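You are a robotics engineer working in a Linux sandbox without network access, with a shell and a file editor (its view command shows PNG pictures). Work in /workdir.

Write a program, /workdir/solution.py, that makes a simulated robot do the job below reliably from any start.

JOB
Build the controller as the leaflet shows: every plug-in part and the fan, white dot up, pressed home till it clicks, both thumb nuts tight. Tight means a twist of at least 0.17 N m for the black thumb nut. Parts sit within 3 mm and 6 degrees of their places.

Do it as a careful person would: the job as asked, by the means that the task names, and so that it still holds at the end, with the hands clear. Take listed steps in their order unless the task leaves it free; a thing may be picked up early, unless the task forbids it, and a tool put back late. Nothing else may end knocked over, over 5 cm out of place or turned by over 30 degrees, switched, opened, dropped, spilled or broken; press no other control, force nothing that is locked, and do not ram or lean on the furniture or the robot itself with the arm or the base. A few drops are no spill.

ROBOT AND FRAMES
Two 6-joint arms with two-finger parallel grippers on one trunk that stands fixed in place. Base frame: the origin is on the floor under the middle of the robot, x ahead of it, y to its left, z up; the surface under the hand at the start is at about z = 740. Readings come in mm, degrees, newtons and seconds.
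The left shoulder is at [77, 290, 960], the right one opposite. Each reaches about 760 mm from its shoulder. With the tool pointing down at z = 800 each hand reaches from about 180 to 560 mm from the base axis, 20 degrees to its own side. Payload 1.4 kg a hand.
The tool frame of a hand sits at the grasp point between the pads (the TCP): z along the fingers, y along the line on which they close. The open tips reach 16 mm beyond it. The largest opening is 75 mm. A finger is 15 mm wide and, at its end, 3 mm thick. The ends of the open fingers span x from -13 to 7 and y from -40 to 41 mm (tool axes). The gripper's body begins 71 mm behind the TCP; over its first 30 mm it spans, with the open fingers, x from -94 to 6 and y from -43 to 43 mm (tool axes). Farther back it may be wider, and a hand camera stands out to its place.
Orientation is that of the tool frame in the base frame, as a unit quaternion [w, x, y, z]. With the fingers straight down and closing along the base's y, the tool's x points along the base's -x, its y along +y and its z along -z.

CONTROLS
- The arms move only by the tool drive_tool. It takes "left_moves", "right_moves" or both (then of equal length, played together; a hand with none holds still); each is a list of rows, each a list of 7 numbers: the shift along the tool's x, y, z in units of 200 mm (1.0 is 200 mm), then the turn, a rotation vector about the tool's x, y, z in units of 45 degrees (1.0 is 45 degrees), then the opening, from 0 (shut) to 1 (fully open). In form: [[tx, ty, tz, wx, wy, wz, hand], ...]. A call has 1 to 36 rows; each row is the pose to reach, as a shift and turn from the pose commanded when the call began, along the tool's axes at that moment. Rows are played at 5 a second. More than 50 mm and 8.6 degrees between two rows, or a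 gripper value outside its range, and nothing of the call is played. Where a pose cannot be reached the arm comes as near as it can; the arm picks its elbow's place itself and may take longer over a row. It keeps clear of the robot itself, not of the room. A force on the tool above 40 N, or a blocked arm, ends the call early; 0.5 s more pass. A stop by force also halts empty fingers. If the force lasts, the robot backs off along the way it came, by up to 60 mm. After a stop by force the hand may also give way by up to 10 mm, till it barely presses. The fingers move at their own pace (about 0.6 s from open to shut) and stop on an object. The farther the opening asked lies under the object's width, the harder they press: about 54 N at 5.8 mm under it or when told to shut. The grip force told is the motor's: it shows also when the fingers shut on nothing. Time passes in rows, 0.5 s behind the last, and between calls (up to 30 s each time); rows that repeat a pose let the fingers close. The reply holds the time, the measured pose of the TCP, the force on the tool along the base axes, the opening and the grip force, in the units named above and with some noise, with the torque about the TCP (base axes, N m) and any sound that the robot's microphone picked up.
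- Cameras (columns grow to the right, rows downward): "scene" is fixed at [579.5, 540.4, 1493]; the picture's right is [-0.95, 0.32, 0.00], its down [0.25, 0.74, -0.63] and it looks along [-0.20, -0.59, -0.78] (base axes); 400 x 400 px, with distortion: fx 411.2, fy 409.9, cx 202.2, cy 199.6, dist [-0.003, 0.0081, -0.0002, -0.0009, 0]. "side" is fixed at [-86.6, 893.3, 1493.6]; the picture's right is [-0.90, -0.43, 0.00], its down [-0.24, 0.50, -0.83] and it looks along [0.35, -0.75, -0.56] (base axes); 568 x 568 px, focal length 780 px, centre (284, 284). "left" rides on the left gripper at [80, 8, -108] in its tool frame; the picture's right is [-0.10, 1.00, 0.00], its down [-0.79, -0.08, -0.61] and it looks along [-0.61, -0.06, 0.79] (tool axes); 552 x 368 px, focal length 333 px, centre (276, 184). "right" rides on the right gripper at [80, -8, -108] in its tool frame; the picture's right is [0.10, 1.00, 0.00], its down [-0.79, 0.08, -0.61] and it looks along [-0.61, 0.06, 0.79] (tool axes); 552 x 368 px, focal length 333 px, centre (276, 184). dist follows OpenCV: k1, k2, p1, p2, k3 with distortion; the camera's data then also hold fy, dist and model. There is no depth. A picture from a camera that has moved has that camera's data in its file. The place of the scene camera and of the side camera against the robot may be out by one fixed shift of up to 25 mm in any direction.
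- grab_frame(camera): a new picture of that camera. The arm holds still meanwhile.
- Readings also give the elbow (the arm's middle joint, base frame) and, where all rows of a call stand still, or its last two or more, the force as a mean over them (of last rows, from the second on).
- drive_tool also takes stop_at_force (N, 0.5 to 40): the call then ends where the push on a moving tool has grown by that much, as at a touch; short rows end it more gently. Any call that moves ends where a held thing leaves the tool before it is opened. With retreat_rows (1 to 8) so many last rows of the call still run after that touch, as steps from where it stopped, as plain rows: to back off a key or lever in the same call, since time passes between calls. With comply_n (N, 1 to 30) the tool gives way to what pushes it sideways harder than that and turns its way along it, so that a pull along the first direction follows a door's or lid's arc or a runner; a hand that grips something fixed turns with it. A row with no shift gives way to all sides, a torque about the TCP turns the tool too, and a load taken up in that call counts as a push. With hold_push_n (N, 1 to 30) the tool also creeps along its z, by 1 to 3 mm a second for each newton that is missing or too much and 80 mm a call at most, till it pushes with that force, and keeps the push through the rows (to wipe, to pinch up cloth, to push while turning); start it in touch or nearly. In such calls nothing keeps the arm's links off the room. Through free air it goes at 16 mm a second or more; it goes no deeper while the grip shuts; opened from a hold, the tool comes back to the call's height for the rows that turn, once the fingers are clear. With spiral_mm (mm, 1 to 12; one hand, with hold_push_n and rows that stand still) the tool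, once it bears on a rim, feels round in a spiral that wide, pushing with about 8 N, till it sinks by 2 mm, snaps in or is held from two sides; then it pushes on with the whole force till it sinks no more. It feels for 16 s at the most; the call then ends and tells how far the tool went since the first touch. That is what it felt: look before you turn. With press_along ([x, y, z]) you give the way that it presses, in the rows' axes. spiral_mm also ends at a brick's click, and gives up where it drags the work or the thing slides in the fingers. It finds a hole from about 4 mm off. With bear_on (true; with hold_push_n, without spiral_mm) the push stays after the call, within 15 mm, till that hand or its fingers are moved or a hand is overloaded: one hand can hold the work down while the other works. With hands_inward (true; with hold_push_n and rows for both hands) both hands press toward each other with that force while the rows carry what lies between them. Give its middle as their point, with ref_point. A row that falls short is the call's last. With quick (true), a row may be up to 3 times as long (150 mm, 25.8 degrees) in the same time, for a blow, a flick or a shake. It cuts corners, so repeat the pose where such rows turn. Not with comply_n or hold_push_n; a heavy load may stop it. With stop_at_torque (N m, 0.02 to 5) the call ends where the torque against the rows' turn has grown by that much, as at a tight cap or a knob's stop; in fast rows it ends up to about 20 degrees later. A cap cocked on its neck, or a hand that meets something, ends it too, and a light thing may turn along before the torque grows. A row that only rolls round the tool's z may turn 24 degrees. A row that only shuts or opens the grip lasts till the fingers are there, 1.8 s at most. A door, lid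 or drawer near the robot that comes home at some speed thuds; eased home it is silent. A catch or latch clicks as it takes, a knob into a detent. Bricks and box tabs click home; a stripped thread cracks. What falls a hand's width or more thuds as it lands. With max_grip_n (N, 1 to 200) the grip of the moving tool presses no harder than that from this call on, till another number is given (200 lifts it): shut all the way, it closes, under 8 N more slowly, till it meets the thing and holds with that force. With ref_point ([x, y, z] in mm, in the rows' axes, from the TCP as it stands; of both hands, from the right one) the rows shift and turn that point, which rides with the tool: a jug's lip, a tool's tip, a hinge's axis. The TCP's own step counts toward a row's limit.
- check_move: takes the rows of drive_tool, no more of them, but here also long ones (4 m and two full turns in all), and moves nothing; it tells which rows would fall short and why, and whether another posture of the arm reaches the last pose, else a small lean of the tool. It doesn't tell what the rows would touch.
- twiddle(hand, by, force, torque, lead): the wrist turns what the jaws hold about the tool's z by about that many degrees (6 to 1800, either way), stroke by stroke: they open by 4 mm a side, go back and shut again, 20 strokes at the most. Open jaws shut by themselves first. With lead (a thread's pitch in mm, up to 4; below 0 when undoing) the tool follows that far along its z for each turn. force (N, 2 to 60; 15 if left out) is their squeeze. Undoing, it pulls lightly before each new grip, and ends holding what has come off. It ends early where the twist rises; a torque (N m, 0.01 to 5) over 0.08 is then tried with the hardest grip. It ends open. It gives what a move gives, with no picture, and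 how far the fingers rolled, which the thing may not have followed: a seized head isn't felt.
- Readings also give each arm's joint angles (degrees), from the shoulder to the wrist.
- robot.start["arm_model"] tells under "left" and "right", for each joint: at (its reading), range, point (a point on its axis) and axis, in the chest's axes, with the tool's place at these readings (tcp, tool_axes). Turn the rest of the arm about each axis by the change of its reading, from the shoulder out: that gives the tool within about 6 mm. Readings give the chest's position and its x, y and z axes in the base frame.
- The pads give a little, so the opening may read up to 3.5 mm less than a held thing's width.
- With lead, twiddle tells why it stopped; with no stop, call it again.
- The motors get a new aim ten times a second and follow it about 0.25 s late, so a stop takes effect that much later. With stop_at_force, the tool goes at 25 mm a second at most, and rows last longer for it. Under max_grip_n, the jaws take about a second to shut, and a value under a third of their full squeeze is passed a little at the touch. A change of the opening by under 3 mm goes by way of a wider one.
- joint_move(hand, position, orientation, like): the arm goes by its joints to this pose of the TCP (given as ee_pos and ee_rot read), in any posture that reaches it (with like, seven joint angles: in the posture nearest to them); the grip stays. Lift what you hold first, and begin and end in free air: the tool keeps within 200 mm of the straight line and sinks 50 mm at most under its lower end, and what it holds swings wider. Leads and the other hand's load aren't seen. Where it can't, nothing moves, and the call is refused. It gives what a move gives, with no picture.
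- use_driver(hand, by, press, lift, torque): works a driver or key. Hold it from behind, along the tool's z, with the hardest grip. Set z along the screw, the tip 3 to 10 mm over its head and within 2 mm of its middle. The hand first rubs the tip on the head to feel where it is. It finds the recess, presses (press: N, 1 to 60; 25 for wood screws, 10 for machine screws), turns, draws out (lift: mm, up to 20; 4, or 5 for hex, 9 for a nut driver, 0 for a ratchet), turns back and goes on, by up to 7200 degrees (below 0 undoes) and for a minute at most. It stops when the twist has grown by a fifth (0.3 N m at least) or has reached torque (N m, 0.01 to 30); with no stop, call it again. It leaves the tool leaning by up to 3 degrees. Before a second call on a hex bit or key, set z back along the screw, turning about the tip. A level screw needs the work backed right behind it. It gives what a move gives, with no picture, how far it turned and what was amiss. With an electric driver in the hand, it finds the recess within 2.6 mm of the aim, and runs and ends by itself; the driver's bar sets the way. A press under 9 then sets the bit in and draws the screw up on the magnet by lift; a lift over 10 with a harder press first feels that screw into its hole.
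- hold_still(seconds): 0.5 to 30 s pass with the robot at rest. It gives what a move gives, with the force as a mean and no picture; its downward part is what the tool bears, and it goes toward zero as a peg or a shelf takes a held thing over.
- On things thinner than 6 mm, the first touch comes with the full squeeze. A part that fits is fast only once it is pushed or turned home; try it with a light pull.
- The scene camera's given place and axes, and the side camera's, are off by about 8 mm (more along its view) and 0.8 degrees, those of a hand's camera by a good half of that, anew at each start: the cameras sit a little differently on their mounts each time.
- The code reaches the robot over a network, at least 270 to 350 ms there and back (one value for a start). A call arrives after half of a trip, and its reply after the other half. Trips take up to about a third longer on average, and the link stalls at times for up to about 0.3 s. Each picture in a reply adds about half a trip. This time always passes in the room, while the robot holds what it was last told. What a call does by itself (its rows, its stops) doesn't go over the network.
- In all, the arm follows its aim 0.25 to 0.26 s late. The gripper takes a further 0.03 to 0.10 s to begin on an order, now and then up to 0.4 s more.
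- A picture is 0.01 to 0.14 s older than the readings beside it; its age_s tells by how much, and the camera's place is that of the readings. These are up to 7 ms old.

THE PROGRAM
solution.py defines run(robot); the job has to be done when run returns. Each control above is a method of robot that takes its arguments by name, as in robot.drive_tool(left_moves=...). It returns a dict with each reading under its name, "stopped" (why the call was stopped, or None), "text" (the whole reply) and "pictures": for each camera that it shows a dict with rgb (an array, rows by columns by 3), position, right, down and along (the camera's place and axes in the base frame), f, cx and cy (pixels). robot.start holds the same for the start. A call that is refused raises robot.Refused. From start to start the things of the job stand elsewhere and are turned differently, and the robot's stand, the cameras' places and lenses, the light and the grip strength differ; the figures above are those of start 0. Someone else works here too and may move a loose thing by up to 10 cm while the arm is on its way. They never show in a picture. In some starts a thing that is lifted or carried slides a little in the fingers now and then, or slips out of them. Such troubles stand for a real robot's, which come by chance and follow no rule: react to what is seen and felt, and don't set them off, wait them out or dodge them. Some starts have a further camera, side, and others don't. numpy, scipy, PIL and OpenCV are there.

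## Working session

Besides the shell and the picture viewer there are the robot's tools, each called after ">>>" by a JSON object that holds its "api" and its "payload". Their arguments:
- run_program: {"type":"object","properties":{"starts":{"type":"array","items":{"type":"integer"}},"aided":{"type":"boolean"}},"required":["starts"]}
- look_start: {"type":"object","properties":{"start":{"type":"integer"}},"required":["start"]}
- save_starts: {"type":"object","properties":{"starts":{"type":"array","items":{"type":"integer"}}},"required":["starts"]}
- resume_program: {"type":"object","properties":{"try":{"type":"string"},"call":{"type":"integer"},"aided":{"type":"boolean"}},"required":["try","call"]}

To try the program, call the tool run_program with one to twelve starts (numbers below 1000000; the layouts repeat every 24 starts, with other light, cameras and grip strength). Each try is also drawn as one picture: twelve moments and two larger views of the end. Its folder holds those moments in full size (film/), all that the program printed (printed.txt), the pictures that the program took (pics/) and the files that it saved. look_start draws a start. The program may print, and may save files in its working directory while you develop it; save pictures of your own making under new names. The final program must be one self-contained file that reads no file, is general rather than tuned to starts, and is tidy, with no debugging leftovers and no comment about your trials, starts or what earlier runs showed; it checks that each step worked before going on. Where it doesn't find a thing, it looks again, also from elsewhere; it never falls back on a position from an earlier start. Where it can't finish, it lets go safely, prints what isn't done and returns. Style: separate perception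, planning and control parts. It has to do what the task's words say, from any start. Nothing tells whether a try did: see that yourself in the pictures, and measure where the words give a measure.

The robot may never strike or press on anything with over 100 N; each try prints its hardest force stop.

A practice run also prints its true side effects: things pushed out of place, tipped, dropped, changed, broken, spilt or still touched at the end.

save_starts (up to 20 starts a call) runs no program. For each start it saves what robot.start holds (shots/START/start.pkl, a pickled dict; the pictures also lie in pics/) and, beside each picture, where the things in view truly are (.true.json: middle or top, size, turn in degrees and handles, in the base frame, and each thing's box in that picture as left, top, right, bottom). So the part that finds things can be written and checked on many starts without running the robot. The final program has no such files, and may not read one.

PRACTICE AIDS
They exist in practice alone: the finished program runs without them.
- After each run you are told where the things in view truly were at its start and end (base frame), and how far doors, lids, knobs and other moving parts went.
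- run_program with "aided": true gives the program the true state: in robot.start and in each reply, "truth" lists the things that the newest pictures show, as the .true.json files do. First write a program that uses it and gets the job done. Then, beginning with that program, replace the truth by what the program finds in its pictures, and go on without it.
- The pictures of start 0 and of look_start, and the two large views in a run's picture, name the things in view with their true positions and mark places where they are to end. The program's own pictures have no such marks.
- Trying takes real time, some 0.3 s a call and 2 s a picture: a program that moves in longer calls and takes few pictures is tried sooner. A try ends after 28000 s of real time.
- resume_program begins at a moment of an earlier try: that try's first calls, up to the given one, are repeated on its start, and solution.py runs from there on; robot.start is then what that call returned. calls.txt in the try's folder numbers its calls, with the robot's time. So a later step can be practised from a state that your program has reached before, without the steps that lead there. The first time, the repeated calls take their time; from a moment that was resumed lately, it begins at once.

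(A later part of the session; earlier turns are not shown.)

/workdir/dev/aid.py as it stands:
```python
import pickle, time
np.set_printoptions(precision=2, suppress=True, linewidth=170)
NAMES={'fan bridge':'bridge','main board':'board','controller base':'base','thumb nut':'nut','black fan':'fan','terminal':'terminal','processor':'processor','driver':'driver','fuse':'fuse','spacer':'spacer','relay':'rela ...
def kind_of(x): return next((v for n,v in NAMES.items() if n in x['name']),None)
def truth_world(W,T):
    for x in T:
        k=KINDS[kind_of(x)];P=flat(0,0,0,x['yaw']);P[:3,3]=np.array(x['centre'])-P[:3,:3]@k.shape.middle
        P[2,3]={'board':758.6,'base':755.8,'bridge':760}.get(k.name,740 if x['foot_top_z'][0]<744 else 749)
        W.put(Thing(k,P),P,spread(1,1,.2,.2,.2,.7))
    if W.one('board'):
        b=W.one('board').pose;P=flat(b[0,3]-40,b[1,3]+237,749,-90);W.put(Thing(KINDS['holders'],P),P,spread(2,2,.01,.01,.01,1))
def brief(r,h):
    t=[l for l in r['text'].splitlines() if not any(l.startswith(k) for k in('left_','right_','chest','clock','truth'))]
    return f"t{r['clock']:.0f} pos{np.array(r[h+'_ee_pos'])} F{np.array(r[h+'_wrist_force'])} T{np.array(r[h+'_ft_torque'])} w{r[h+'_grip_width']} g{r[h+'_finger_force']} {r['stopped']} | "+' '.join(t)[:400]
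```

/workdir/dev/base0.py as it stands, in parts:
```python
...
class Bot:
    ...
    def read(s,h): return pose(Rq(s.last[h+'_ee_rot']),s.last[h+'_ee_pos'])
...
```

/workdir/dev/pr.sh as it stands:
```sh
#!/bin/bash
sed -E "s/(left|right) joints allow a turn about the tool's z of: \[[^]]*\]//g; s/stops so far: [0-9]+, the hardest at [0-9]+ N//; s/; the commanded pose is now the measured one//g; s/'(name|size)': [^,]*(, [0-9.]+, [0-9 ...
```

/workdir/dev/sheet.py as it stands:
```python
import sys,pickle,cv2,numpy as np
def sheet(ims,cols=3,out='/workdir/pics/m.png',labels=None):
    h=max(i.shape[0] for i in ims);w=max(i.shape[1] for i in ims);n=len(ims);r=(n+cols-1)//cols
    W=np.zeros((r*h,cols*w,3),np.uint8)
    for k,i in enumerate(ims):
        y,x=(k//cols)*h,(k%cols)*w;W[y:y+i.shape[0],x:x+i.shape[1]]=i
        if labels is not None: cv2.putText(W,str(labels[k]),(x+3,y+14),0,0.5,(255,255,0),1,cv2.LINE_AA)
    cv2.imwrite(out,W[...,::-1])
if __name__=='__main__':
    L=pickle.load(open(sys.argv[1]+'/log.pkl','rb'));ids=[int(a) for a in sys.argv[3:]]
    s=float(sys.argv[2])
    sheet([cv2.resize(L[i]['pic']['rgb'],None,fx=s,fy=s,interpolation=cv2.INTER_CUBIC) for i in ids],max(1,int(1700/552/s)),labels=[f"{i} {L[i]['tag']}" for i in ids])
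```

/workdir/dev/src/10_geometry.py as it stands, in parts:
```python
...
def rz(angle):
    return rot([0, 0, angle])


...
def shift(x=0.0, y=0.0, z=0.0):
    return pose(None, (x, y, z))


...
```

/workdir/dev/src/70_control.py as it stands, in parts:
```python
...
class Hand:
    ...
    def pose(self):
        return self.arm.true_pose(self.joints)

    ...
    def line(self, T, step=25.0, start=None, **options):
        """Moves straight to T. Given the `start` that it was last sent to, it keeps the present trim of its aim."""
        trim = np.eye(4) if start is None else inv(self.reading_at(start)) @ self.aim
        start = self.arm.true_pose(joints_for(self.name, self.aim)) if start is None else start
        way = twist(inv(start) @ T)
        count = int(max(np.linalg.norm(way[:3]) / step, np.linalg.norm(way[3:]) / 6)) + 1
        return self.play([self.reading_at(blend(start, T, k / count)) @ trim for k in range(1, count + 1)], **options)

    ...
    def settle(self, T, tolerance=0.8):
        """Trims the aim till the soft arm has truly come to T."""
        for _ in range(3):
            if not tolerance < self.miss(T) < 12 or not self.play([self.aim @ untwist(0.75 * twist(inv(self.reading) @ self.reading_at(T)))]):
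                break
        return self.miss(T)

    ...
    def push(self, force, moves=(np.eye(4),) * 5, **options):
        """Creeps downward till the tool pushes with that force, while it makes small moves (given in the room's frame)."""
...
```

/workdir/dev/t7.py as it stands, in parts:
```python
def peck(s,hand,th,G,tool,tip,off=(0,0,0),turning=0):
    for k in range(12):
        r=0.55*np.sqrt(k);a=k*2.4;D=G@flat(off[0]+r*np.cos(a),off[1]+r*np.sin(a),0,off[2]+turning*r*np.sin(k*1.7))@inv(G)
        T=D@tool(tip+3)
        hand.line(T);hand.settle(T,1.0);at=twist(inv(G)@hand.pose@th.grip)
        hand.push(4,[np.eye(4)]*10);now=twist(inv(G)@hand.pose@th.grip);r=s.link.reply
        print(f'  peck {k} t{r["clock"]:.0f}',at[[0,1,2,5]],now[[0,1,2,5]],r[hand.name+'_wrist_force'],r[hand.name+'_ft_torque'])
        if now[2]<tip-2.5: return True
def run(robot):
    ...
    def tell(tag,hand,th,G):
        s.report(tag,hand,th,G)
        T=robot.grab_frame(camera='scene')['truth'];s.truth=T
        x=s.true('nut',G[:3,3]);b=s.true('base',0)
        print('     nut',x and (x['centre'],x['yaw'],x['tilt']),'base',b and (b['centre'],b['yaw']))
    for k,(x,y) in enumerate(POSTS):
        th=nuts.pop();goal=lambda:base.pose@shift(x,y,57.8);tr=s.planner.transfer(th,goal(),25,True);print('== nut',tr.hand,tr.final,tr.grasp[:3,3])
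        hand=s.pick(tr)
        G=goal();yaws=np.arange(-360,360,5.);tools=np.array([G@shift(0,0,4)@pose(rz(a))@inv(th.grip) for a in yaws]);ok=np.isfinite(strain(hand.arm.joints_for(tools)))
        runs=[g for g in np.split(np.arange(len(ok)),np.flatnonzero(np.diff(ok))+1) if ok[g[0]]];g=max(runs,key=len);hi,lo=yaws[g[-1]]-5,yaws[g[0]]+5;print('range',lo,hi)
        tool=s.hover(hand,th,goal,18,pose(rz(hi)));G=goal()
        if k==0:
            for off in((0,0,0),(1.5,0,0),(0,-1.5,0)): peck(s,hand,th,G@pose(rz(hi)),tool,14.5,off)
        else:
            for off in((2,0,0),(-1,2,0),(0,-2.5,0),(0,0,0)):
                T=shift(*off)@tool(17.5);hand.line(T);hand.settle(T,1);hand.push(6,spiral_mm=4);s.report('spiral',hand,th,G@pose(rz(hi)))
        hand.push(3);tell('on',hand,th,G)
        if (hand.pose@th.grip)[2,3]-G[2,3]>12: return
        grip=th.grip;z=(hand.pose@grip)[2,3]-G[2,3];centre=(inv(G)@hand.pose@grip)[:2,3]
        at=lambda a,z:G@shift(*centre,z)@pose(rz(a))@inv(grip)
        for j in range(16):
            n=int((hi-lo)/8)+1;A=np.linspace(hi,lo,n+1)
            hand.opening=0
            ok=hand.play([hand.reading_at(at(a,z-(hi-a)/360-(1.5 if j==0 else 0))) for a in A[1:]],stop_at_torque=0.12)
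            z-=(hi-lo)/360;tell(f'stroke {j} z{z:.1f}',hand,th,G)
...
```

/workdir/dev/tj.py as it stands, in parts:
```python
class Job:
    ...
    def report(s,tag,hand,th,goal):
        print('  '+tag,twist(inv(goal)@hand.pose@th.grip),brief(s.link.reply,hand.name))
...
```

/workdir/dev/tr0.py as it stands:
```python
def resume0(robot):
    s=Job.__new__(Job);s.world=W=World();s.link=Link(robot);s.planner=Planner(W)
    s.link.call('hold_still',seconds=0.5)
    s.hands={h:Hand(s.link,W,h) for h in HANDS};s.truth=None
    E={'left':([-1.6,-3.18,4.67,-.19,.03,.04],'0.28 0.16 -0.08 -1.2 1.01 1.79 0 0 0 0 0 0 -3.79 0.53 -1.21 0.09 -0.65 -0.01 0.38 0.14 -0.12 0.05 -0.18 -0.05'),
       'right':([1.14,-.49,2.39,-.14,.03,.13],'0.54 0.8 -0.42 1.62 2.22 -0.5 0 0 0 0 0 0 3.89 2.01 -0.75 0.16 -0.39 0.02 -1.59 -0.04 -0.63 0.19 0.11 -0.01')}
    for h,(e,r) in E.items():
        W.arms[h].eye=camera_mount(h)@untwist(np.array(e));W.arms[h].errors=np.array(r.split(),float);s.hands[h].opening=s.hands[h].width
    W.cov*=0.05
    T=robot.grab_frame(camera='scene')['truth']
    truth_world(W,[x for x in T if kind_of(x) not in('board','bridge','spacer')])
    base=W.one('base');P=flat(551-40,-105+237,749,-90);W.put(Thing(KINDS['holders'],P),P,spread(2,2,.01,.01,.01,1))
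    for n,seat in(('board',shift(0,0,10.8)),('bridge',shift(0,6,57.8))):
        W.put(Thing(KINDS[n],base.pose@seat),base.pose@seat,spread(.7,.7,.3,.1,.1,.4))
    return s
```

>>> {"api": "resume_program", "payload": {"try": "011_start0", "call": 198, "aided": true}}

```text
start 0: the program ran to its end; ended at 584 s after 120 calls; force stops 0; side effects: bridge nut is still touched; picture: runs/015_start0/film.png
truly, at the start (base frame, mm): grey controller base middle [411.0, -73.0, 788.0], turned -90.0 degrees; green main board middle [551.0, -105.0, 768.0], turned -90.0 degrees; white spacer middle [350.0, 204.0, 771.0], turned 10.0 degrees; white spacer middle [318.0, -196.0, 762.0], turned 159.0 degrees; grey fan bridge middle [377.0, -309.0, 761.0], turned -90.0 degrees; processor module middle [325.0, 287.0, 749.0], turned -14.0 degrees; purple driver module middle [522.0, 210.0, 759.0], turned 82.0 degrees; purple driver module middle [607.0, 195.0, 759.0], turned 104.0 degrees; purple driver module middle [473.0, 159.0, 759.0], turned 160.0 degrees; yellow relay middle [358.0, 67.0, 760.0], turned -130.0 degrees; red fuse middle [375.0, 136.0, 759.0], turned -20.0 degrees; orange terminal middle [304.0, -67.0, 751.0], turned -30.0 degrees; orange terminal middle [439.0, 202.0, 760.0], turned 117.0 degrees; black thumb nut middle [573.0, -259.0, 756.0], turned -153.0 degrees; black thumb nut middle [583.0, -364.0, 756.0], turned 148.0 degrees; black fan middle [448.0, -271.0, 759.0], turned 37.0 degrees
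truly, at the end (base frame, mm): grey controller base middle [411.0, -73.0, 788.0], turned -90.0 degrees; green main board middle [411.0, -73.0, 776.0], turned -90.0 degrees; white spacer middle [417.0, 19.0, 789.0], turned -120.0 degrees; white spacer middle [416.0, -165.0, 789.0], turned -155.0 degrees; grey fan bridge middle [416.0, -74.0, 816.0], turned -90.0 degrees; processor module middle [325.0, 287.0, 749.0], turned -14.0 degrees; purple driver module middle [522.0, 210.0, 759.0], turned 82.0 degrees; purple driver module middle [607.0, 195.0, 759.0], turned 104.0 degrees; purple driver module middle [473.0, 159.0, 759.0], turned 160.0 degrees; yellow relay middle [358.0, 67.0, 760.0], turned -130.0 degrees; red fuse middle [375.0, 136.0, 759.0], turned -20.0 degrees; orange terminal middle [304.0, -67.0, 751.0], turned -30.0 degrees; orange terminal middle [439.0, 202.0, 760.0], turned 117.0 degrees; black thumb nut middle [573.0, -259.0, 756.0], turned -153.0 degrees; black thumb nut middle [417.0, -163.0, 835.0], turned 20.0 degrees; black fan middle [448.0, -271.0, 759.0], turned 37.0 degrees
  -0.27 13.76 -0.01] [0.9, 0.6, 5.8] [-0.01, 0.06, -0.02]
  peck 3 t465 [ 2.19  0.3  18.49 -0.01] [ 1.92  1.73 13.49  0.09] [-1.4, 0.1, 6.7] [0.0, 0.05, 0.02]
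  peck 4 t472 [ 0.38  0.63 16.98  0.14] [ 0.78  0.52 13.4   0.15] [-0.4, -0.4, 6.3] [-0.02, 0.03, 0.03]
  peck 5 t477 [ 2.47 -0.78 16.87  0.25] [ 2.6  -1.52 13.59 -0.12] [0.7, -1.1, 4.7] [-0.01, 0.02, -0.04]
  peck 6 t482 [ 1.54  1.21 17.97 -0.02] [ 0.88  1.35 14.15 -0.02] [-0.4, 0.1, 1.2] [-0.02, 0.05, 0.0]
  peck 7 t488 [ 0.8  -1.58 17.47 -0.12] [ 1.17 -0.4  13.71  0.  ] [-1.0, -0.6, 4.9] [-0.01, 0.0, -0.01]
  peck 8 t493 [ 3.08  0.94 17.79  0.24] [ 2.69  0.33 13.66  0.23] [-0.5, -0.4, 5.8] [0.02, 0.02, 0.02]
  peck 9 t497 [ 0.31  0.24 17.27 -0.02] [ 0.17  0.28 13.79 -0.11] [-0.4, -0.6, 2.9] [-0.02, 0.0, 0.02]
  peck 10 t501 [ 1.85 -1.42 17.1   0.14] [ 2.19 -1.32 13.49  0.14] [-1.4, 0.1, 6.1] [-0.01, 0.05, 0.03]
  peck 11 t506 [ 2.56  1.68 16.89 -0.01] [ 2.5   2.39 13.58 -0.01] [-1.3, -1.0, 3.3] [0.0, 0.06, 0.0]
  peck 0 t513 [-0.02 -1.07 17.    0.  ] [ 0.07 -0.61 13.71  0.11] [-1.6, -0.3, 3.5] [0.01, 0.03, 0.0]
  peck 1 t521 [-0.39 -0.79 17.67  0.14] [-0.05 -0.69 13.56  0.14] [-0.2, -0.1, 5.9] [0.02, 0.05, 0.0]
  peck 2 t528 [-0.66 -2.9  18.04 -0.17] [-0.62 -2.54 14.03 -0.17] [0.2, -0.6, 3.0] [0.01, 0.08, 0.02]
  peck 3 t533 [ 0.84 -1.36 17.86 -0.02] [ 0.74  0.19 13.69 -0.01] [-0.8, -0.2, 3.2] [-0.01, 0.05, 0.02]
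  peck 4 t539 [-0.81 -1.77 17.86 -0.27] [-1.22 -0.84 13.66 -0.27] [1.0, 0.5, 5.6] [0.02, 0.05, -0.01]
  peck 5 t543 [ 0.95 -2.69 17.09  0.1 ] [ 1.33 -2.23 13.99 -0.01] [-0.2, 0.5, 5.0] [0.0, 0.04, -0.02]
  peck 6 t547 [ 0.12 -0.24 16.91 -0.11] [-0.09 -0.49 13.9  -0.16] [-0.1, 0.6, 2.9] [0.0, 0.07, 0.0]
  peck 7 t554 [-0.1  -2.05 16.85  0.1 ] [-0.45 -2.31 13.64  0.09] [-1.7, -0.2, 3.5] [-0.02, 0.06, 0.01]
  peck 8 t562 [ 1.47 -0.55 18.01 -0.15] [ 1.34  0.58 13.53 -0.14] [-0.1, 0.0, 3.9] [0.01, -0.02, -0.02]
  peck 9 t567 [-1.59 -1.04 17.74 -0.02] [-1.49 -2.08 13.7  -0.03] [-0.5, -0.2, 4.4] [0.01, 0.05, 0.02]
  peck 10 t574 [ 0.61 -2.13 17.48 -0.26] [ 0.34 -1.49 13.69 -0.26] [-1.2, 0.3, 4.3] [0.01, 0.04, 0.0]
  peck 11 t582 [ 0.46 -0.27 18.75  0.24] [ 0.17 -0.3  13.83  0.34] [-0.7, 0.0, 3.6] [-0.02, 0.04, 0.02]
  on [   0.05    0.23   13.72   -0.03    0.45 -139.76] t583 pos[ 418.  -164.   842.1] F[0.7 0.2 5.8] T[ 0.    0.06 -0.03] w22.2 g54.1 None | right joints allow a turn about the tool's z of: [230.0, -10.0]
     nut ([416.0, -163.0, 835.0], 20.0, 1) base ([411.0, -73.0, 788.0], -90.0)
```

```bash
cd /workdir; dev/pr.sh 015_start0 | sed -E 's/pos\[[^]]*\]//; s/ base \(\[411.0, -73.0, 788.0\], -90.0\)//; s/ (None|\|) *$//' | grep -v -E 'look|grip ch|belief' | cut -c1-170 | awk '/^ nut/{printf "%s", $0; next} /^ back/{printf "%s", $0; next} {printf "\n%s", $0}' | head -70
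```

```text
== nut right True [-0. 0. 19.79]
 down [ 0.45 0.83 -3.12 -0.1 0.15 0.22] t408  F[-2.3 1.1 0.1] T[0.03 0. 0.02] w31.7 g0.0
 shut 23.7 [-0.2 -1.74 3.35 0.32 -0.05 0.15] t413  F[ 2.2 -1.1 -0.6] T[-0.02 0.04 0.01] w22.6 g54.3
 up t414  F[-1.5 1.2 -0.7] T[-0.02 -0.03 -0.02] w22.4 g53.8
range 0.0 220.0
 peck 0 t441 [ 0.17 0.06 17.7 -0. ] [-0.94 0.18 6.87 -0. ] [-1.7, -0.9, 5.9] [0.12, 0.07, 0.01]
 peck 0 t446 [ 1.35 -0.28 17.81 0.15] [ 0.7 0.49 13.7 -0.01] [-0.2, -0.8, 3.4] [-0.03, 0.04, -0.03]
 peck 1 t452 [ 1.09 0.04 17.94 -0.17] [ 0.96 0.51 14.03 -0.17] [-0.1, 0.2, 2.6] [-0.02, -0.01, -0.04]
 peck 2 t457 [ 1.63 -0.43 17.68 -0.01] [ 1.1 -0.27 13.76 -0.01] [0.9, 0.6, 5.8] [-0.01, 0.06, -0.02]
 peck 3 t465 [ 2.19 0.3 18.49 -0.01] [ 1.92 1.73 13.49 0.09] [-1.4, 0.1, 6.7] [0.0, 0.05, 0.02]
 peck 4 t472 [ 0.38 0.63 16.98 0.14] [ 0.78 0.52 13.4 0.15] [-0.4, -0.4, 6.3] [-0.02, 0.03, 0.03]
 peck 5 t477 [ 2.47 -0.78 16.87 0.25] [ 2.6 -1.52 13.59 -0.12] [0.7, -1.1, 4.7] [-0.01, 0.02, -0.04]
 peck 6 t482 [ 1.54 1.21 17.97 -0.02] [ 0.88 1.35 14.15 -0.02] [-0.4, 0.1, 1.2] [-0.02, 0.05, 0.0]
 peck 7 t488 [ 0.8 -1.58 17.47 -0.12] [ 1.17 -0.4 13.71 0. ] [-1.0, -0.6, 4.9] [-0.01, 0.0, -0.01]
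 peck 8 t493 [ 3.08 0.94 17.79 0.24] [ 2.69 0.33 13.66 0.23] [-0.5, -0.4, 5.8] [0.02, 0.02, 0.02]
 peck 9 t497 [ 0.31 0.24 17.27 -0.02] [ 0.17 0.28 13.79 -0.11] [-0.4, -0.6, 2.9] [-0.02, 0.0, 0.02]
 peck 10 t501 [ 1.85 -1.42 17.1 0.14] [ 2.19 -1.32 13.49 0.14] [-1.4, 0.1, 6.1] [-0.01, 0.05, 0.03]
 peck 11 t506 [ 2.56 1.68 16.89 -0.01] [ 2.5 2.39 13.58 -0.01] [-1.3, -1.0, 3.3] [0.0, 0.06, 0.0]
 peck 0 t513 [-0.02 -1.07 17. 0. ] [ 0.07 -0.61 13.71 0.11] [-1.6, -0.3, 3.5] [0.01, 0.03, 0.0]
 peck 1 t521 [-0.39 -0.79 17.67 0.14] [-0.05 -0.69 13.56 0.14] [-0.2, -0.1, 5.9] [0.02, 0.05, 0.0]
 peck 2 t528 [-0.66 -2.9 18.04 -0.17] [-0.62 -2.54 14.03 -0.17] [0.2, -0.6, 3.0] [0.01, 0.08, 0.02]
 peck 3 t533 [ 0.84 -1.36 17.86 -0.02] [ 0.74 0.19 13.69 -0.01] [-0.8, -0.2, 3.2] [-0.01, 0.05, 0.02]
 peck 4 t539 [-0.81 -1.77 17.86 -0.27] [-1.22 -0.84 13.66 -0.27] [1.0, 0.5, 5.6] [0.02, 0.05, -0.01]
 peck 5 t543 [ 0.95 -2.69 17.09 0.1 ] [ 1.33 -2.23 13.99 -0.01] [-0.2, 0.5, 5.0] [0.0, 0.04, -0.02]
 peck 6 t547 [ 0.12 -0.24 16.91 -0.11] [-0.09 -0.49 13.9 -0.16] [-0.1, 0.6, 2.9] [0.0, 0.07, 0.0]
 peck 7 t554 [-0.1 -2.05 16.85 0.1 ] [-0.45 -2.31 13.64 0.09] [-1.7, -0.2, 3.5] [-0.02, 0.06, 0.01]
 peck 8 t562 [ 1.47 -0.55 18.01 -0.15] [ 1.34 0.58 13.53 -0.14] [-0.1, 0.0, 3.9] [0.01, -0.02, -0.02]
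 peck 9 t567 [-1.59 -1.04 17.74 -0.02] [-1.49 -2.08 13.7 -0.03] [-0.5, -0.2, 4.4] [0.01, 0.05, 0.02]
 peck 10 t574 [ 0.61 -2.13 17.48 -0.26] [ 0.34 -1.49 13.69 -0.26] [-1.2, 0.3, 4.3] [0.01, 0.04, 0.0]
 peck 11 t582 [ 0.46 -0.27 18.75 0.24] [ 0.17 -0.3 13.83 0.34] [-0.7, 0.0, 3.6] [-0.02, 0.04, 0.02]
 on [ 0.05 0.23 13.72 -0.03 0.45 -139.76] t583  F[0.7 0.2 5.8] T[ 0. 0.06 -0.03] w22.2 g54.1 nut ([416.0, -163.0, 835.0], 20.0, 1)
```

```bash
cd /workdir/dev; python3 - <<'EOF'
p='t7.py';s=open(p).read()
a=s.index("        if k==0:\n");b=s.index("        hand.push(3);tell('on'")
s=s[:a]+"""        for off in(((2,0,0),(-1,2,0),(0,-2.5,0),(-2,-1,0),(0,0,0)) if k==0 else ((0,0,0),)):
            T=shift(*off)@tool(17.5);hand.line(T);hand.settle(T,1.5);hand.push(5,spiral_mm=4);s.report('spiral',hand,th,G@pose(rz(hi)))
        if (hand.pose@th.grip)[2,3]-G[2,3]>12: peck(s,hand,th,G@pose(rz(hi)),tool,14.5)
"""+s[b:]
open(p,'w').write(s)
p='src/70_control.py';s=open(p).read()
s=s.replace("for _ in range(3):\n            if not tolerance","for _ in range(2):\n            if not tolerance").replace("0.75 * twist","0.55 * twist");open(p,'w').write(s)
EOF
python3 build.py aid.py tj.py tr0.py t7.py; cat > sh.sh <<'EOF'
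#!/bin/bash
/workdir/dev/pr.sh $1 | sed -E 's/pos\[[^]]*\]//; s/ base \(\[411.0, -73.0, 788.0\], -90.0\)//; s/ (None|\|) *$//' | grep -v -E 'look|grip ch|belief' | cut -c1-${2:-190} | awk '/^ nut/{printf "%s", $0; next} /^ back/{printf "%s", $0; next} {printf "\n%s", $0}'
EOF
chmod +x sh.sh
```

```text
1333 lines
```

>>> {"api": "resume_program", "payload": {"try": "011_start0", "call": 198, "aided": true}}

```text
start 0: the program ran to its end; ended at 924 s after 222 calls; force stops 0; side effects: none; picture: runs/016_start0/film.png
truly, at the start (base frame, mm): grey controller base middle [411.0, -73.0, 788.0], turned -90.0 degrees; green main board middle [551.0, -105.0, 768.0], turned -90.0 degrees; white spacer middle [350.0, 204.0, 771.0], turned 10.0 degrees; white spacer middle [318.0, -196.0, 762.0], turned 159.0 degrees; grey fan bridge middle [377.0, -309.0, 761.0], turned -90.0 degrees; processor module middle [325.0, 287.0, 749.0], turned -14.0 degrees; purple driver module middle [522.0, 210.0, 759.0], turned 82.0 degrees; purple driver module middle [607.0, 195.0, 759.0], turned 104.0 degrees; purple driver module middle [473.0, 159.0, 759.0], turned 160.0 degrees; yellow relay middle [358.0, 67.0, 760.0], turned -130.0 degrees; red fuse middle [375.0, 136.0, 759.0], turned -20.0 degrees; orange terminal middle [304.0, -67.0, 751.0], turned -30.0 degrees; orange terminal middle [439.0, 202.0, 760.0], turned 117.0 degrees; black thumb nut middle [573.0, -259.0, 756.0], turned -153.0 degrees; black thumb nut middle [583.0, -364.0, 756.0], turned 148.0 degrees; black fan middle [448.0, -271.0, 759.0], turned 37.0 degrees
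truly, at the end (base frame, mm): grey controller base middle [411.0, -74.0, 788.0], turned -90.0 degrees; green main board middle [411.0, -74.0, 776.0], turned -90.0 degrees; white spacer middle [417.0, 18.0, 789.0], turned -120.0 degrees; white spacer middle [417.0, -165.0, 789.0], turned -155.0 degrees; grey fan bridge middle [417.0, -74.0, 816.0], turned -90.0 degrees; processor module middle [325.0, 287.0, 749.0], turned -14.0 degrees; purple driver module middle [522.0, 210.0, 759.0], turned 82.0 degrees; purple driver module middle [607.0, 195.0, 759.0], turned 104.0 degrees; purple driver module middle [473.0, 159.0, 759.0], turned 160.0 degrees; yellow relay middle [358.0, 67.0, 760.0], turned -131.0 degrees; red fuse middle [375.0, 136.0, 759.0], turned -21.0 degrees; orange terminal middle [304.0, -67.0, 751.0], turned -30.0 degrees; orange terminal middle [439.0, 202.0, 760.0], turned 117.0 degrees; black thumb nut middle [417.0, 18.0, 822.0], turned 76.0 degrees; black fan middle [448.0, -271.0, 759.0], turned 37.0 degrees; controller kit board middle [475.0, -105.0, 751.0], turned -90.0 degrees
t [-1.36 -0.16 -0.54] 23.2
  stroke 8 z1.1 [ 2.89 -1.93  0.39 -0.28 -0.32 20.18] t894 pos[414.6  22.8 841.4] F[-2.6 -2.7 -2.3] T[ 0.22 -0.33  0.  ] w23.1 g53.7 None | right joints allow a turn about the tool's z of: [10.0, -230.0]
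     nut ([417.0, 18.0, 823.0], -129.0, 0) base ([411.0, -74.0, 788.0], -90.0)
     back [-1.42 -0.01  0.48] shut [-1.06  0.04  0.57] 23.3
  stroke 9 z0.5 [  1.44   0.24  -0.89   0.29   0.03 101.92] t909 pos[415.4  23.8 838.1] F[-3.  -1.7  0.6] T[-0.04  0.   -0.04] w23.2 g53.9 stopped in row 20 (right hand): the torque grew by the amount asked; the commanded pose is now the measured one | right joints allow a turn about the tool's z of: [90.0, -150.0] stopped in row 20 (right hand): the torque grew by the amount asked; the commanded pose is now the measured one
     nut ([417.0, 18.0, 822.0], 90.0, 0) base ([411.0, -74.0, 788.0], -90.0)
  tight -261 [  1.85  -0.14  -0.51   0.13  -0.18 100.31] t911 pos[415.   23.5 838.5] F[-3.1 -2.9 -0.3] T[0.02 0.   0.11] w23.2 g53.9 None | right joints allow a turn about the tool's z of: [80.0, -150.0]
     nut ([417.0, 18.0, 822.0], 88.0, 0) base ([411.0, -74.0, 788.0], -90.0)
  tight -264 [ 1.91  0.43 -0.53  0.47 -0.32 97.2 ] t913 pos[415.5  23.4 838.6] F[ 1.4  0.5 -0.2] T[-0.11  0.03  0.08] w23.2 g54.3 None | right joints allow a turn about the tool's z of: [80.0, -150.0]
     nut ([417.0, 18.0, 822.0], 85.0, 0) base ([411.0, -74.0, 788.0], -90.0)
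  tight -267 [ 2.3   0.31 -0.63  0.25 -0.27 94.22] t915 pos[415.5  23.1 838.6] F[ 1.5  0.6 -0.5] T[-0.14  0.04  0.09] w23.2 g54.3 None | right joints allow a turn about the tool's z of: [80.0, -160.0]
     nut ([417.0, 18.0, 822.0], 82.0, 0) base ([411.0, -74.0, 788.0], -90.0)
  tight -270 [ 2.42  0.54 -0.33  0.4  -0.4  91.35] t918 pos[415.7  23.  839. ] F[ 3.8  1.8 -1.6] T[0.04 0.03 0.09] w23.2 g54.1 None | right joints allow a turn about the tool's z of: [80.0, -160.0]
     nut ([417.0, 18.0, 822.0], 79.0, 0) base ([411.0, -74.0, 788.0], -90.0)
  tight -273 [ 2.29  0.28 -0.4   0.28 -0.43 88.83] t920 pos[415.5  23.2 839. ] F[3.5 2.  0.8] T[-0.05  0.06  0.17] w23.2 g54.3 None | right joints allow a turn about the tool's z of: [70.0, -160.0]
     nut ([417.0, 18.0, 822.0], 77.0, 0) base ([411.0, -74.0, 788.0], -90.0)
  lag [-0.87  0.03 -1.59 -0.35 -0.33 -0.01]
 look after right [ 0.09 -0.5   0.35] brid:0.91/0 boar:0.79/1 hold:0.95/11 base:0.61/1 nut:0.82/2 driv:0.50/1 term:0.68/7 driv:0.89/0 driv:0.86/1
  seated [ 0.96 -0.71  0.95 -0.01  0.08  0.3 ]
```

```bash
cd /workdir; dev/sh.sh 016_start0 | head -44
```

```text
== nut right True [-0. 0. 19.79]
 down [ 0.32 -0.42 -1.1 0.24 0.09 0.03] t406  F[0.3 0.4 0. ] T[0.03 0.03 0. ] w31.7 g0.1
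 shut 23.7 [ 0.03 0.42 -0.28 -0.16 0.02 0. ] t410  F[ 1.3 -0.8 0.2] T[ 0.01 -0.01 -0.01] w22.4 g54.6
 up t411  F[ 3.8 -0.9 -0.4] T[-0.01 0.01 -0.04] w22.4 g54.4
range 0.0 220.0
 spiral [ 0.95 -0.34 13.41 -0.82 1.11 0.32] t453  F[ 0.5 -0.3 5.4] T[ 0. -0.01 -0.03] w22.3 g53.8 None | went: [-0.7, 0.0, 0.0]
 spiral [15.88 8.77 0.99 0.57 0.23 -0.01] t470  F[-0.8 1.5 4.2] T[ 0. 0.01 -0.01] w22.3 g54.0 SANK | went: [-13.1, 3.5, -12.9] 
 spiral [-2.95 1.13 7.28 0.41 -0.14 -0.07] t477  F[-2.6 -1. 0.3] T[ 0.09 -0.27 0.01] w22.2 g53.3 SANK | went: [1.5, -1.5, -6.4] 
 spiral [-2.45 2.47 7.29 0.51 -0.35 -0.27] t486  F[-1.2 -0.8 2.3] T[ 0.17 -0.2 0.02] w22.2 g53.3 SANK | went: [1.8, -1.0, -6.4] 
 spiral [-2.99 2.5 7.41 0.56 -0.19 -0.53] t504  F[1.6 1.5 2.1] T[-0.23 0.09 -0.03] w22.2 g54.4 SANK | went: [-0.4, -1.9, -6.5] 
 on [ 3.87 0.01 7.19 -0.1 -0.67 -140.43] t506  F[1.3 0.9 3.3] T[-0.08 0.17 -0.04] w22.2 g54.1 nut ([416.0, -166.0, 828.0], 18.0, 0) base ([411.0, -74.0, 788.0], -90.0)
 stroke 0 z6.6 [ 2.66 -0.6 6.35 -0.07 0.63 0.54] t513  F[-1. -0.1 3.3] T[ 0.09 -0.21 0.05] w22.2 g53.5 nut ([416.0, -166.0, 828.0], 159.0, 0) base ([411.0, -74.0, 788.0], -90.0) back [-0.1 0.39 -0.37] shut [ 0.47 -0.28 -0.24] 22.7
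 stroke 1 z6.0 [ 2.12 -0.54 6.08 -0.23 0.46 0.71] t525  F[0.4 0.5 1.8] T[-0.05 0.09 0.02] w22.4 g53.8 nut ([416.0, -166.0, 827.0], -64.0, 0) base ([411.0, -74.0, 788.0], -90.0) back [ 0.5 -0.78 -0.83] shut [ 0.72 -0.57 -0.82] 23.0
 stroke 2 z5.4 [2.29 0.03 6.15 0.01 0.55 0.63] t540  F[1.7 1.3 1.7] T[-0.12 0.1 0.05] w22.6 g54.4 nut ([417.0, -166.0, 826.0], 74.0, 0) base ([411.0, -74.0, 788.0], -90.0) back [-0.2 0.04 -0.69] shut [ 0.01 -0.66 -0.44] 23.2
 stroke 3 z4.8 [ 2.69 -0.06 4.8 0.02 0.22 0.39] t554  F[1.6 0.5 0.6] T[-0.12 0.19 0.05] w23.0 g54.5 nut ([417.0, -166.0, 826.0], -149.0, 0) base ([411.0, -74.0, 788.0], -90.0) back [0.1 0.31 0.1 ] shut [ 0.26 -0.18 -0.24] 23.4
 stroke 4 z4.1 [3.51 0.35 3.91 0.09 0.14 0.55] t568  F[ 2.2 1.1 -0.1] T[-0.13 0.09 0.07] w23.3 g54.1 nut ([417.0, -166.0, 825.0], -11.0, 0) base ([411.0, -74.0, 788.0], -90.0) back [0.22 0.17 0.41] shut [ 0.2 -0.9 -0.17] 23.6
 stroke 5 z3.5 [ 3.32 0.61 3.07 -0. 0.39 0.87] t580  F[-0.6 0.8 0.2] T[-0.09 -0.51 0.03] w23.6 g54.1 nut ([417.0, -166.0, 825.0], 129.0, 0) base ([411.0, -74.0, 788.0], -90.0) back [-0.74 0.38 0.09] shut [-0.45 -1.19 -0.45] 23.8
 stroke 6 z2.9 [3.54 0.63 2.97 0.1 0.3 0.06] t597  F[ 2.1 1.6 -0.9] T[-0.1 0.24 0.03] w23.8 g54.1 nut ([417.0, -166.0, 824.0], -91.0, 0) base ([411.0, -74.0, 788.0], -90.0) back [ 0.41 -0.06 -0.7 ] shut [ 0.63 -0.77 -0.77] 23.6
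 stroke 7 z2.3 [2.74 0.24 2.32 0.02 0.06 0.72] t612  F[0. 1.3 1.4] T[-0.05 -0.46 0.05] w23.6 g53.4 nut ([417.0, -166.0, 823.0], 50.0, 0) base ([411.0, -74.0, 788.0], -90.0) back [0.43 0.23 0.28] shut [-0.23 -1.15 -0.01] 23.6
 stroke 8 z1.7 [3.13 0.77 1.3 0.18 0.06 0.39] t629  F[ 1.7 2. -0.6] T[-0.15 0.28 0.07] w23.5 g54.0 nut ([418.0, -166.0, 823.0], -171.0, 0) base ([411.0, -74.0, 788.0], -90.0) back [-0.66 -0.34 0.05] shut [-0.53 -1.26 -0.01] 23.1
 stroke 9 z1.1 [ 3.7 -0.04 0.11 0.07 0.19 31.57] t645  F[-1.9 -0.3 -1.5] T[ 0.05 -0.1 -0.06] w22.2 g54.2 the torque grew by the amount asked  nut ([417.0, -166.0, 822.0], 9.0, 0) base ([411.0, -74.0, 788.0], -90.0)
 tight 217 [ 4.34 1.09 1.08 0.13 0.01 -141.82] t656  F[ 0.1 -0.5 -0.1] T[-0.06 -0.13 0.08] w23.2 g54.3 nut ([417.0, -166.0, 822.0], 8.0, 0) base ([411.0, -74.0, 788.0], -90.0)
 tight 214 [ 4.29 1.23 0.95 0.07 0.23 -145.31] t658  F[ 0. -1.2 -0.5] T[0. 0.02 0.01] w22.8 g53.8 nut ([417.0, -166.0, 822.0], 7.0, 0) base ([411.0, -74.0, 788.0], -90.0)
 tight 211 [ 4.22 1.28 1.13 0.32 0.33 -148.18] t660  F[2.7 0.8 0.2] T[ 0.08 0.07 -0.01] w22.4 g54.0 nut ([417.0, -166.0, 822.0], 7.0, 0) base ([411.0, -74.0, 788.0], -90.0)
 tight 208 [ 4.31 1.27 1.07 0.35 0.42 -150.7 ] t662  F[ 1.9 -0.5 -0.2] T[0.12 0. 0.09] w22.3 g53.7 nut ([417.0, -166.0, 822.0], 6.0, 0) base ([411.0, -74.0, 788.0], -90.0)
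 tight 205 [ 4.31 1.44 0.83 0.39 0.3 -153.62] t664  F[0.4 0.9 0.2] T[-0.25 0.15 0.07] w22.3 g53.6 nut ([417.0, -166.0, 822.0], 3.0, 0) base ([411.0, -74.0, 788.0], -90.0)
 tight 202 [ 4.73 1.26 0.99 0.42 -0.05 -156.76] t666  F[-0.9 -1.4 0.1] T[ 0.18 -0.15 0.14] w22.2 g54.0 nut ([417.0, -166.0, 822.0], 1.0, 0) base ([411.0, -74.0, 788.0], -90.0)
 tight 199 [ 4.56 1.16 1.04 0.56 -0.06 -159.72] t668  F[ 2.2 -1.3 0.3] T[-0.04 0.12 0.13] w22.2 g53.4 nut ([417.0, -166.0, 822.0], -2.0, 0) base ([411.0, -74.0, 788.0], -90.0)
 tight 196 [ 4.54 1.16 1.06 0.47 0.15 -162.36] t670  F[ 0.9 -0.7 0.5] T[-0.06 0.08 0.17] w22.2 g53.4 nut ([417.0, -166.0, 822.0], -5.0, 0) base ([411.0, -74.0, 788.0], -90.0)
 tight 193 [ 5. 0.94 1.02 0.73 -0.45 -165.38] t672  F[-1. -2.1 -0.6] T[ 0.1 -0.03 0.14] w22.2 g53.7 nut ([417.0, -166.0, 822.0], -7.0, 0) base ([411.0, -74.0, 788.0], -90.0)
 tight 190 [ 4.81 0.79 1.04 0.76 -0.12 -168.15] t674  F[-0.8 -1.8 0.3] T[ 0.06 -0.05 0.21] w22.2 g54.4 nut ([417.0, -166.0, 822.0], -10.0, 0) base ([411.0, -74.0, 788.0], -90.0)
 tight 187 [ 5.15 0.76 1.06 0.9 -0.13 -171.16] t677  F[-1. -1.9 0.5] T[ 0.03 -0.03 0.23] w22.2 g53.7 nut ([417.0, -166.0, 822.0], -13.0, 0) base ([411.0, -74.0, 788.0], -90.0)
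 tight 184 [ 6.46 1.07 1.27 0.92 -0.3 -173.92] t679  F[ 2.4 -0.3 0. ] T[0.06 0.14 0.2 ] w22.2 g53.7 nut ([417.0, -166.0, 822.0], -15.0, 0) base ([411.0, -74.0, 788.0], -90.0)
 tight 181 [ 6.54 0.97 1.16 0.68 0.02 -176.28] t681  F[-0.7 -0.8 -0.1] T[-0.03 0.11 0.26] w22.2 g53.8 nut ([417.0, -166.0, 822.0], -17.0, 0) base ([411.0, -74.0, 788.0], -90.0)
 tight 178 [ 6.02 0.54 0.88 0.96 -0.1 -179.43] t683  F[-0.8 -2. 0. ] T[-0.02 0.09 0.29] w22.2 g54.1 nut ([417.0, -166.0, 822.0], -20.0, 0) base ([411.0, -74.0, 788.0], -90.0)
 lag [ 1.28 -0.16 1.46 -0. 0.16 -0.16]
 seated [ 0.84 0.15 0.09 -0.02 -0.03 -0.91]
== nut right True [ 0. 0. 22.79]
 down [ 0.29 0.56 -0.73 -0.03 -0.11 -0.02] t704  F[-0.6 0.4 0.6] T[ 0.03 -0.01 0.01] w31.2 g0.0
 shut 23.7 [ 0.18 -0.3 0.42 -0.08 0.09 -0.08] t708  F[0.4 0.7 0.6] T[ 0.02 0.01 -0.01] w22.9 g54.0
 up t709  F[-1.9 0.5 -1. ] T[ 0.01 -0.02 -0.01] w22.9 g53.7
range -340.0 -115.0
 spiral [0.78 1.86 6.87 0.51 2.03 0.16] t747  F[1.6 0.3 2.8] T[-0.03 -0.02 0.03] w22.6 g54.3 SANK | went: [-1.7, -1.4, -6.4] 
```

```bash
cd /workdir; dev/pr.sh 016_start0 | grep -E 'grip ch|belief' | cut -c1-100; tail -8 runs/016_start0/calls.txt; cd dev; cat > t9.py <<'EOF'
def run(robot):
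    for k in range(30):
        r=robot.drive_tool(right_moves=[[0,0,0,0,0,2.5/45,0]]+[[0,0,0,0,0,5/45,0]]*5)
        print(k,r['right_ft_torque'],r['right_grip_width'],r['stopped'],'heard' in r['text'] and r['text'].split('heard')[1][:30],end=' ')
        if k%3==0: print([(x['yaw']) for x in robot.grab_frame(camera='scene')['truth'] if 'nut' in x['name'] or 'base' in x['name']],end='')
        print()
        if k==12 or k==24:
            robot.drive_tool(right_moves=[[0,0,0,0,0,0,.46]]*2+[[0,0,0,0,0,-6*j/45,.46] for j in range(1,11)]);robot.drive_tool(right_moves=[[0,0,0,0,0,0,0]])
EOF
cp t9.py ../solution.py
```

```text
 belief-truth [-0.57 0.04 0.01] -75.00000232636904
 grip change [ 0.26 -0.15 0.1 -0.14 0.06 0.18] miss [-1.74 -1.71 -0.18 0.12 -0.17 -0.42]
 belief-truth [0.96 0.53 0.56] -67.40605758031151 2 [('base', array([-0.01, 0.94, -0.37])), ('board'
 grip change [ 0.16 -0.08 -0.01 -0.11 -0.21 0.16] miss [-1.83 0.45 -0.1 0.05 -0.08 -0.26]
 belief-truth [ 0.7 -0.04 0.64] -68.2331741563685 2 [('base', array([-0.01, 1.02, -0.39])), ('board'
 grip change [-0.09 -0.02 -0.02 -0.07 0.12 0.17] miss [ 0.47 -2.14 -1.14 0.45 -0.03 -0.17]
 belief-truth [0.18 0.1 0.63] -68.11684817486338 1 [('base', array([-0.05, 1.1 , -0.41])), ('board',
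 belief-truth [ 0.14 -0.2 0.04] 59.99999565622082
 grip change [ 0. 0. -0. 0. 0. 0.] miss [-2.81 -0.9 -2.28 0.53 -0.42 0.13]
 belief-truth [-1.32 1.69 0.01] 59.96220655668154 1 [('base', array([ 0.03, 1.81, -0.37])), ('board'
 grip change [ 0.62 -0.12 0.03 -0.06 -0.17 0.02] miss [-1.96 0.61 -0.1 -0.07 -0.02 0.41]
 belief-truth [-1.35 1.59 -0.88] 60.19204679173674 0 [('base', array([ 0.07, 1.74, -0.36])), ('board
 grip change [ 0.12 -0.01 -0.11 0. -0.1 0. ] miss [-1.76 -1.09 -1.43 0.1 0.24 -0.12]
 belief-truth [-1.28 0.99 -0.16] 60.63121781843543 1 [('base', array([ 0.13, 1.62, -0.27])), ('board
413 915.8 s grab_frame
414 917.5 s drive_tool
415 918.0 s grab_frame
416 919.8 s drive_tool
417 920.4 s grab_frame
418 922.2 s drive_tool
419 923.5 s drive_tool
420 923.9 s grab_frame
```

>>> {"api": "resume_program", "payload": {"try": "016_start0", "call": 417}}

```text
start 0: the program crashed; ended at 924 s after 2 calls; force stops 0; side effects: bridge nut is still touched; picture: runs/017_start0/film.png
truly, at the start (base frame, mm): grey controller base middle [411.0, -73.0, 788.0], turned -90.0 degrees; green main board middle [551.0, -105.0, 768.0], turned -90.0 degrees; white spacer middle [350.0, 204.0, 771.0], turned 10.0 degrees; white spacer middle [318.0, -196.0, 762.0], turned 159.0 degrees; grey fan bridge middle [377.0, -309.0, 761.0], turned -90.0 degrees; processor module middle [325.0, 287.0, 749.0], turned -14.0 degrees; purple driver module middle [522.0, 210.0, 759.0], turned 82.0 degrees; purple driver module middle [607.0, 195.0, 759.0], turned 104.0 degrees; purple driver module middle [473.0, 159.0, 759.0], turned 160.0 degrees; yellow relay middle [358.0, 67.0, 760.0], turned -130.0 degrees; red fuse middle [375.0, 136.0, 759.0], turned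 -20.0 degrees; orange terminal middle [304.0, -67.0, 751.0], turned -30.0 degrees; orange terminal middle [439.0, 202.0, 760.0], turned 117.0 degrees; black thumb nut middle [573.0, -259.0, 756.0], turned -153.0 degrees; black thumb nut middle [583.0, -364.0, 756.0], turned 148.0 degrees; black fan middle [448.0, -271.0, 759.0], turned 37.0 degrees
truly, at the end (base frame, mm): grey controller base middle [411.0, -74.0, 788.0], turned -90.0 degrees; green main board middle [411.0, -74.0, 776.0], turned -90.0 degrees; white spacer middle [417.0, 18.0, 789.0], turned -120.0 degrees; white spacer middle [417.0, -165.0, 789.0], turned -155.0 degrees; grey fan bridge middle [417.0, -74.0, 816.0], turned -90.0 degrees; processor module middle [325.0, 287.0, 749.0], turned -14.0 degrees; purple driver module middle [522.0, 210.0, 759.0], turned 82.0 degrees; purple driver module middle [607.0, 195.0, 759.0], turned 104.0 degrees; purple driver module middle [473.0, 159.0, 759.0], turned 160.0 degrees; yellow relay middle [358.0, 67.0, 760.0], turned -131.0 degrees; red fuse middle [375.0, 136.0, 759.0], turned -21.0 degrees; orange terminal middle [304.0, -67.0, 751.0], turned -30.0 degrees; orange terminal middle [439.0, 202.0, 760.0], turned 117.0 degrees; black thumb nut middle [417.0, 18.0, 822.0], turned 71.0 degrees; black fan middle [448.0, -271.0, 759.0], turned 37.0 degrees; controller kit board middle [475.0, -105.0, 751.0], turned -90.0 degrees
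0 [-0.12, 0.11, 0.14] 23.2 None False Traceback (most recent call last):
  File "<frozen runpy>", line 203, in _run_module_as_main
  File "<frozen runpy>", line 88, in _run_code
  File "solution.py", line 5, in run
    if k%3==0: print([(x['yaw']) for x in robot.grab_frame(camera='scene')['truth'] if 'nut' in x['name'] or 'base' in x['name']],end='')
                                          ~~~~~~~~~~~~~~~~~~~~~~~~~~~~~~~~^^^^^^^^^
KeyError: 'truth'
```

>>> {"api": "resume_program", "payload": {"try": "016_start0", "call": 417, "aided": true}}

```text
start 0: the program ran to its end; ended at 999 s after 44 calls; force stops 0; side effects: bridge nut is still touched; picture: runs/018_start0/film.png
truly, at the start (base frame, mm): grey controller base middle [411.0, -73.0, 788.0], turned -90.0 degrees; green main board middle [551.0, -105.0, 768.0], turned -90.0 degrees; white spacer middle [350.0, 204.0, 771.0], turned 10.0 degrees; white spacer middle [318.0, -196.0, 762.0], turned 159.0 degrees; grey fan bridge middle [377.0, -309.0, 761.0], turned -90.0 degrees; processor module middle [325.0, 287.0, 749.0], turned -14.0 degrees; purple driver module middle [522.0, 210.0, 759.0], turned 82.0 degrees; purple driver module middle [607.0, 195.0, 759.0], turned 104.0 degrees; purple driver module middle [473.0, 159.0, 759.0], turned 160.0 degrees; yellow relay middle [358.0, 67.0, 760.0], turned -130.0 degrees; red fuse middle [375.0, 136.0, 759.0], turned -20.0 degrees; orange terminal middle [304.0, -67.0, 751.0], turned -30.0 degrees; orange terminal middle [439.0, 202.0, 760.0], turned 117.0 degrees; black thumb nut middle [573.0, -259.0, 756.0], turned -153.0 degrees; black thumb nut middle [583.0, -364.0, 756.0], turned 148.0 degrees; black fan middle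 [448.0, -271.0, 759.0], turned 37.0 degrees
truly, at the end (base frame, mm): grey controller base middle [411.0, -74.0, 788.0], turned -90.0 degrees; green main board middle [411.0, -74.0, 776.0], turned -90.0 degrees; white spacer middle [418.0, 18.0, 789.0], turned -120.0 degrees; white spacer middle [417.0, -165.0, 789.0], turned -155.0 degrees; grey fan bridge middle [417.0, -74.0, 816.0], turned -90.0 degrees; processor module middle [325.0, 287.0, 749.0], turned -14.0 degrees; purple driver module middle [522.0, 210.0, 759.0], turned 82.0 degrees; purple driver module middle [607.0, 195.0, 759.0], turned 104.0 degrees; purple driver module middle [473.0, 159.0, 759.0], turned 160.0 degrees; yellow relay middle [358.0, 67.0, 760.0], turned -131.0 degrees; red fuse middle [375.0, 136.0, 759.0], turned -21.0 degrees; orange terminal middle [304.0, -67.0, 751.0], turned -30.0 degrees; orange terminal middle [439.0, 202.0, 760.0], turned 117.0 degrees; black thumb nut middle [417.0, 18.0, 822.0], turned 7.0 degrees; black thumb nut middle [416.0, -166.0, 822.0], turned -20.0 degrees; black fan middle [448.0, -271.0, 759.0], turned 37.0 degrees
0 [-0.12, 0.11, 0.14] 23.2 None False [-90.0, 71.0, -20.0]
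1 [0.12, -0.16, 0.14] 23.2 None False 
2 [0.03, -0.07, 0.24] 23.2 None False 
3 [0.03, -0.11, 0.26] 23.2 None False [-90.0, 57.0, -20.0]
4 [-0.04, -0.04, 0.27] 23.2 None False 
5 [0.12, -0.19, 0.38] 23.2 None False 
6 [0.05, -0.03, 0.47] 23.2 None False [-90.0, 43.0, -20.0]
7 [0.09, -0.21, 0.46] 23.2 None False 
8 [-0.07, -0.12, 0.43] 23.3 None False 
9 [0.04, -0.31, 0.54] 23.3 None False [-90.0, 30.0, -20.0]
10 [-0.08, 0.08, 0.64] 23.4 None False 
11 [-0.11, 0.06, 0.62] 23.5 None False 
12 [-0.08, -0.06, 0.58] 23.6 None False [-90.0, 22.0, -20.0]
13 [0.2, -0.08, 0.49] 23.0 None False 
14 [0.11, -0.21, 0.74] 23.1 None False 
15 [0.11, -0.13, 0.69] 23.4 None False [-90.0, 17.0, -20.0]
16 [0.16, -0.15, 0.68] 23.6 None False 
17 [0.13, -0.19, 0.51] 23.8 None False 
18 [-0.14, 0.0, 0.49] 23.6 None False [-90.0, 15.0, -20.0]
19 [-0.12, -0.05, 0.35] 23.4 None False 
20 [-0.18, -0.02, 0.24] 22.8 None False 
21 [0.19, -0.08, 0.16] 22.2 None False [-90.0, 15.0, -20.0]
22 [-0.26, 0.15, 0.57] 22.1 None False 
23 [0.04, -0.11, 0.74] 22.4 None False 
24 [-0.21, 0.19, 0.93] 22.7 None False [-90.0, 10.0, -20.0]
25 [-0.06, -0.01, 0.16] 22.2 None False 
26 [-0.17, -0.12, 0.55] 22.3 None False 
27 [-0.23, -0.13, 0.77] 22.6 None False [-90.0, 9.0, -20.0]
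28 [0.12, -0.18, 0.77] 23.0 None False 
29 [-0.15, -0.04, 0.76] 23.4 None False
```

```bash
cd /workdir; rm -f pics/m.png; python3 - <<'EOF'
import sys;sys.path.insert(0,'dev')
from lib import *
fs=[f for f in sorted(glob.glob('runs/011_start0/pics/*.png')) if not f.split('/')[-1].startswith('000')][:8];print(fs)
sheet([cv2.imread(f)[...,::-1] for f in fs]+[cv2.resize(cv2.imread('shots/0/pics/000_scene.png')[...,::-1],(368,368))],3,labels=[f[-13:] for f in fs]+['scene'])
EOF
```

```text
['runs/011_start0/pics/004_left.png', 'runs/011_start0/pics/006_left.png', 'runs/011_start0/pics/009_left.png', 'runs/011_start0/pics/011_left.png', 'runs/011_start0/pics/015_right.png', 'runs/011_start0/pics/018_right.png', 'runs/011_start0/pics/020_right.png', 'runs/011_start0/pics/023_right.png']
```

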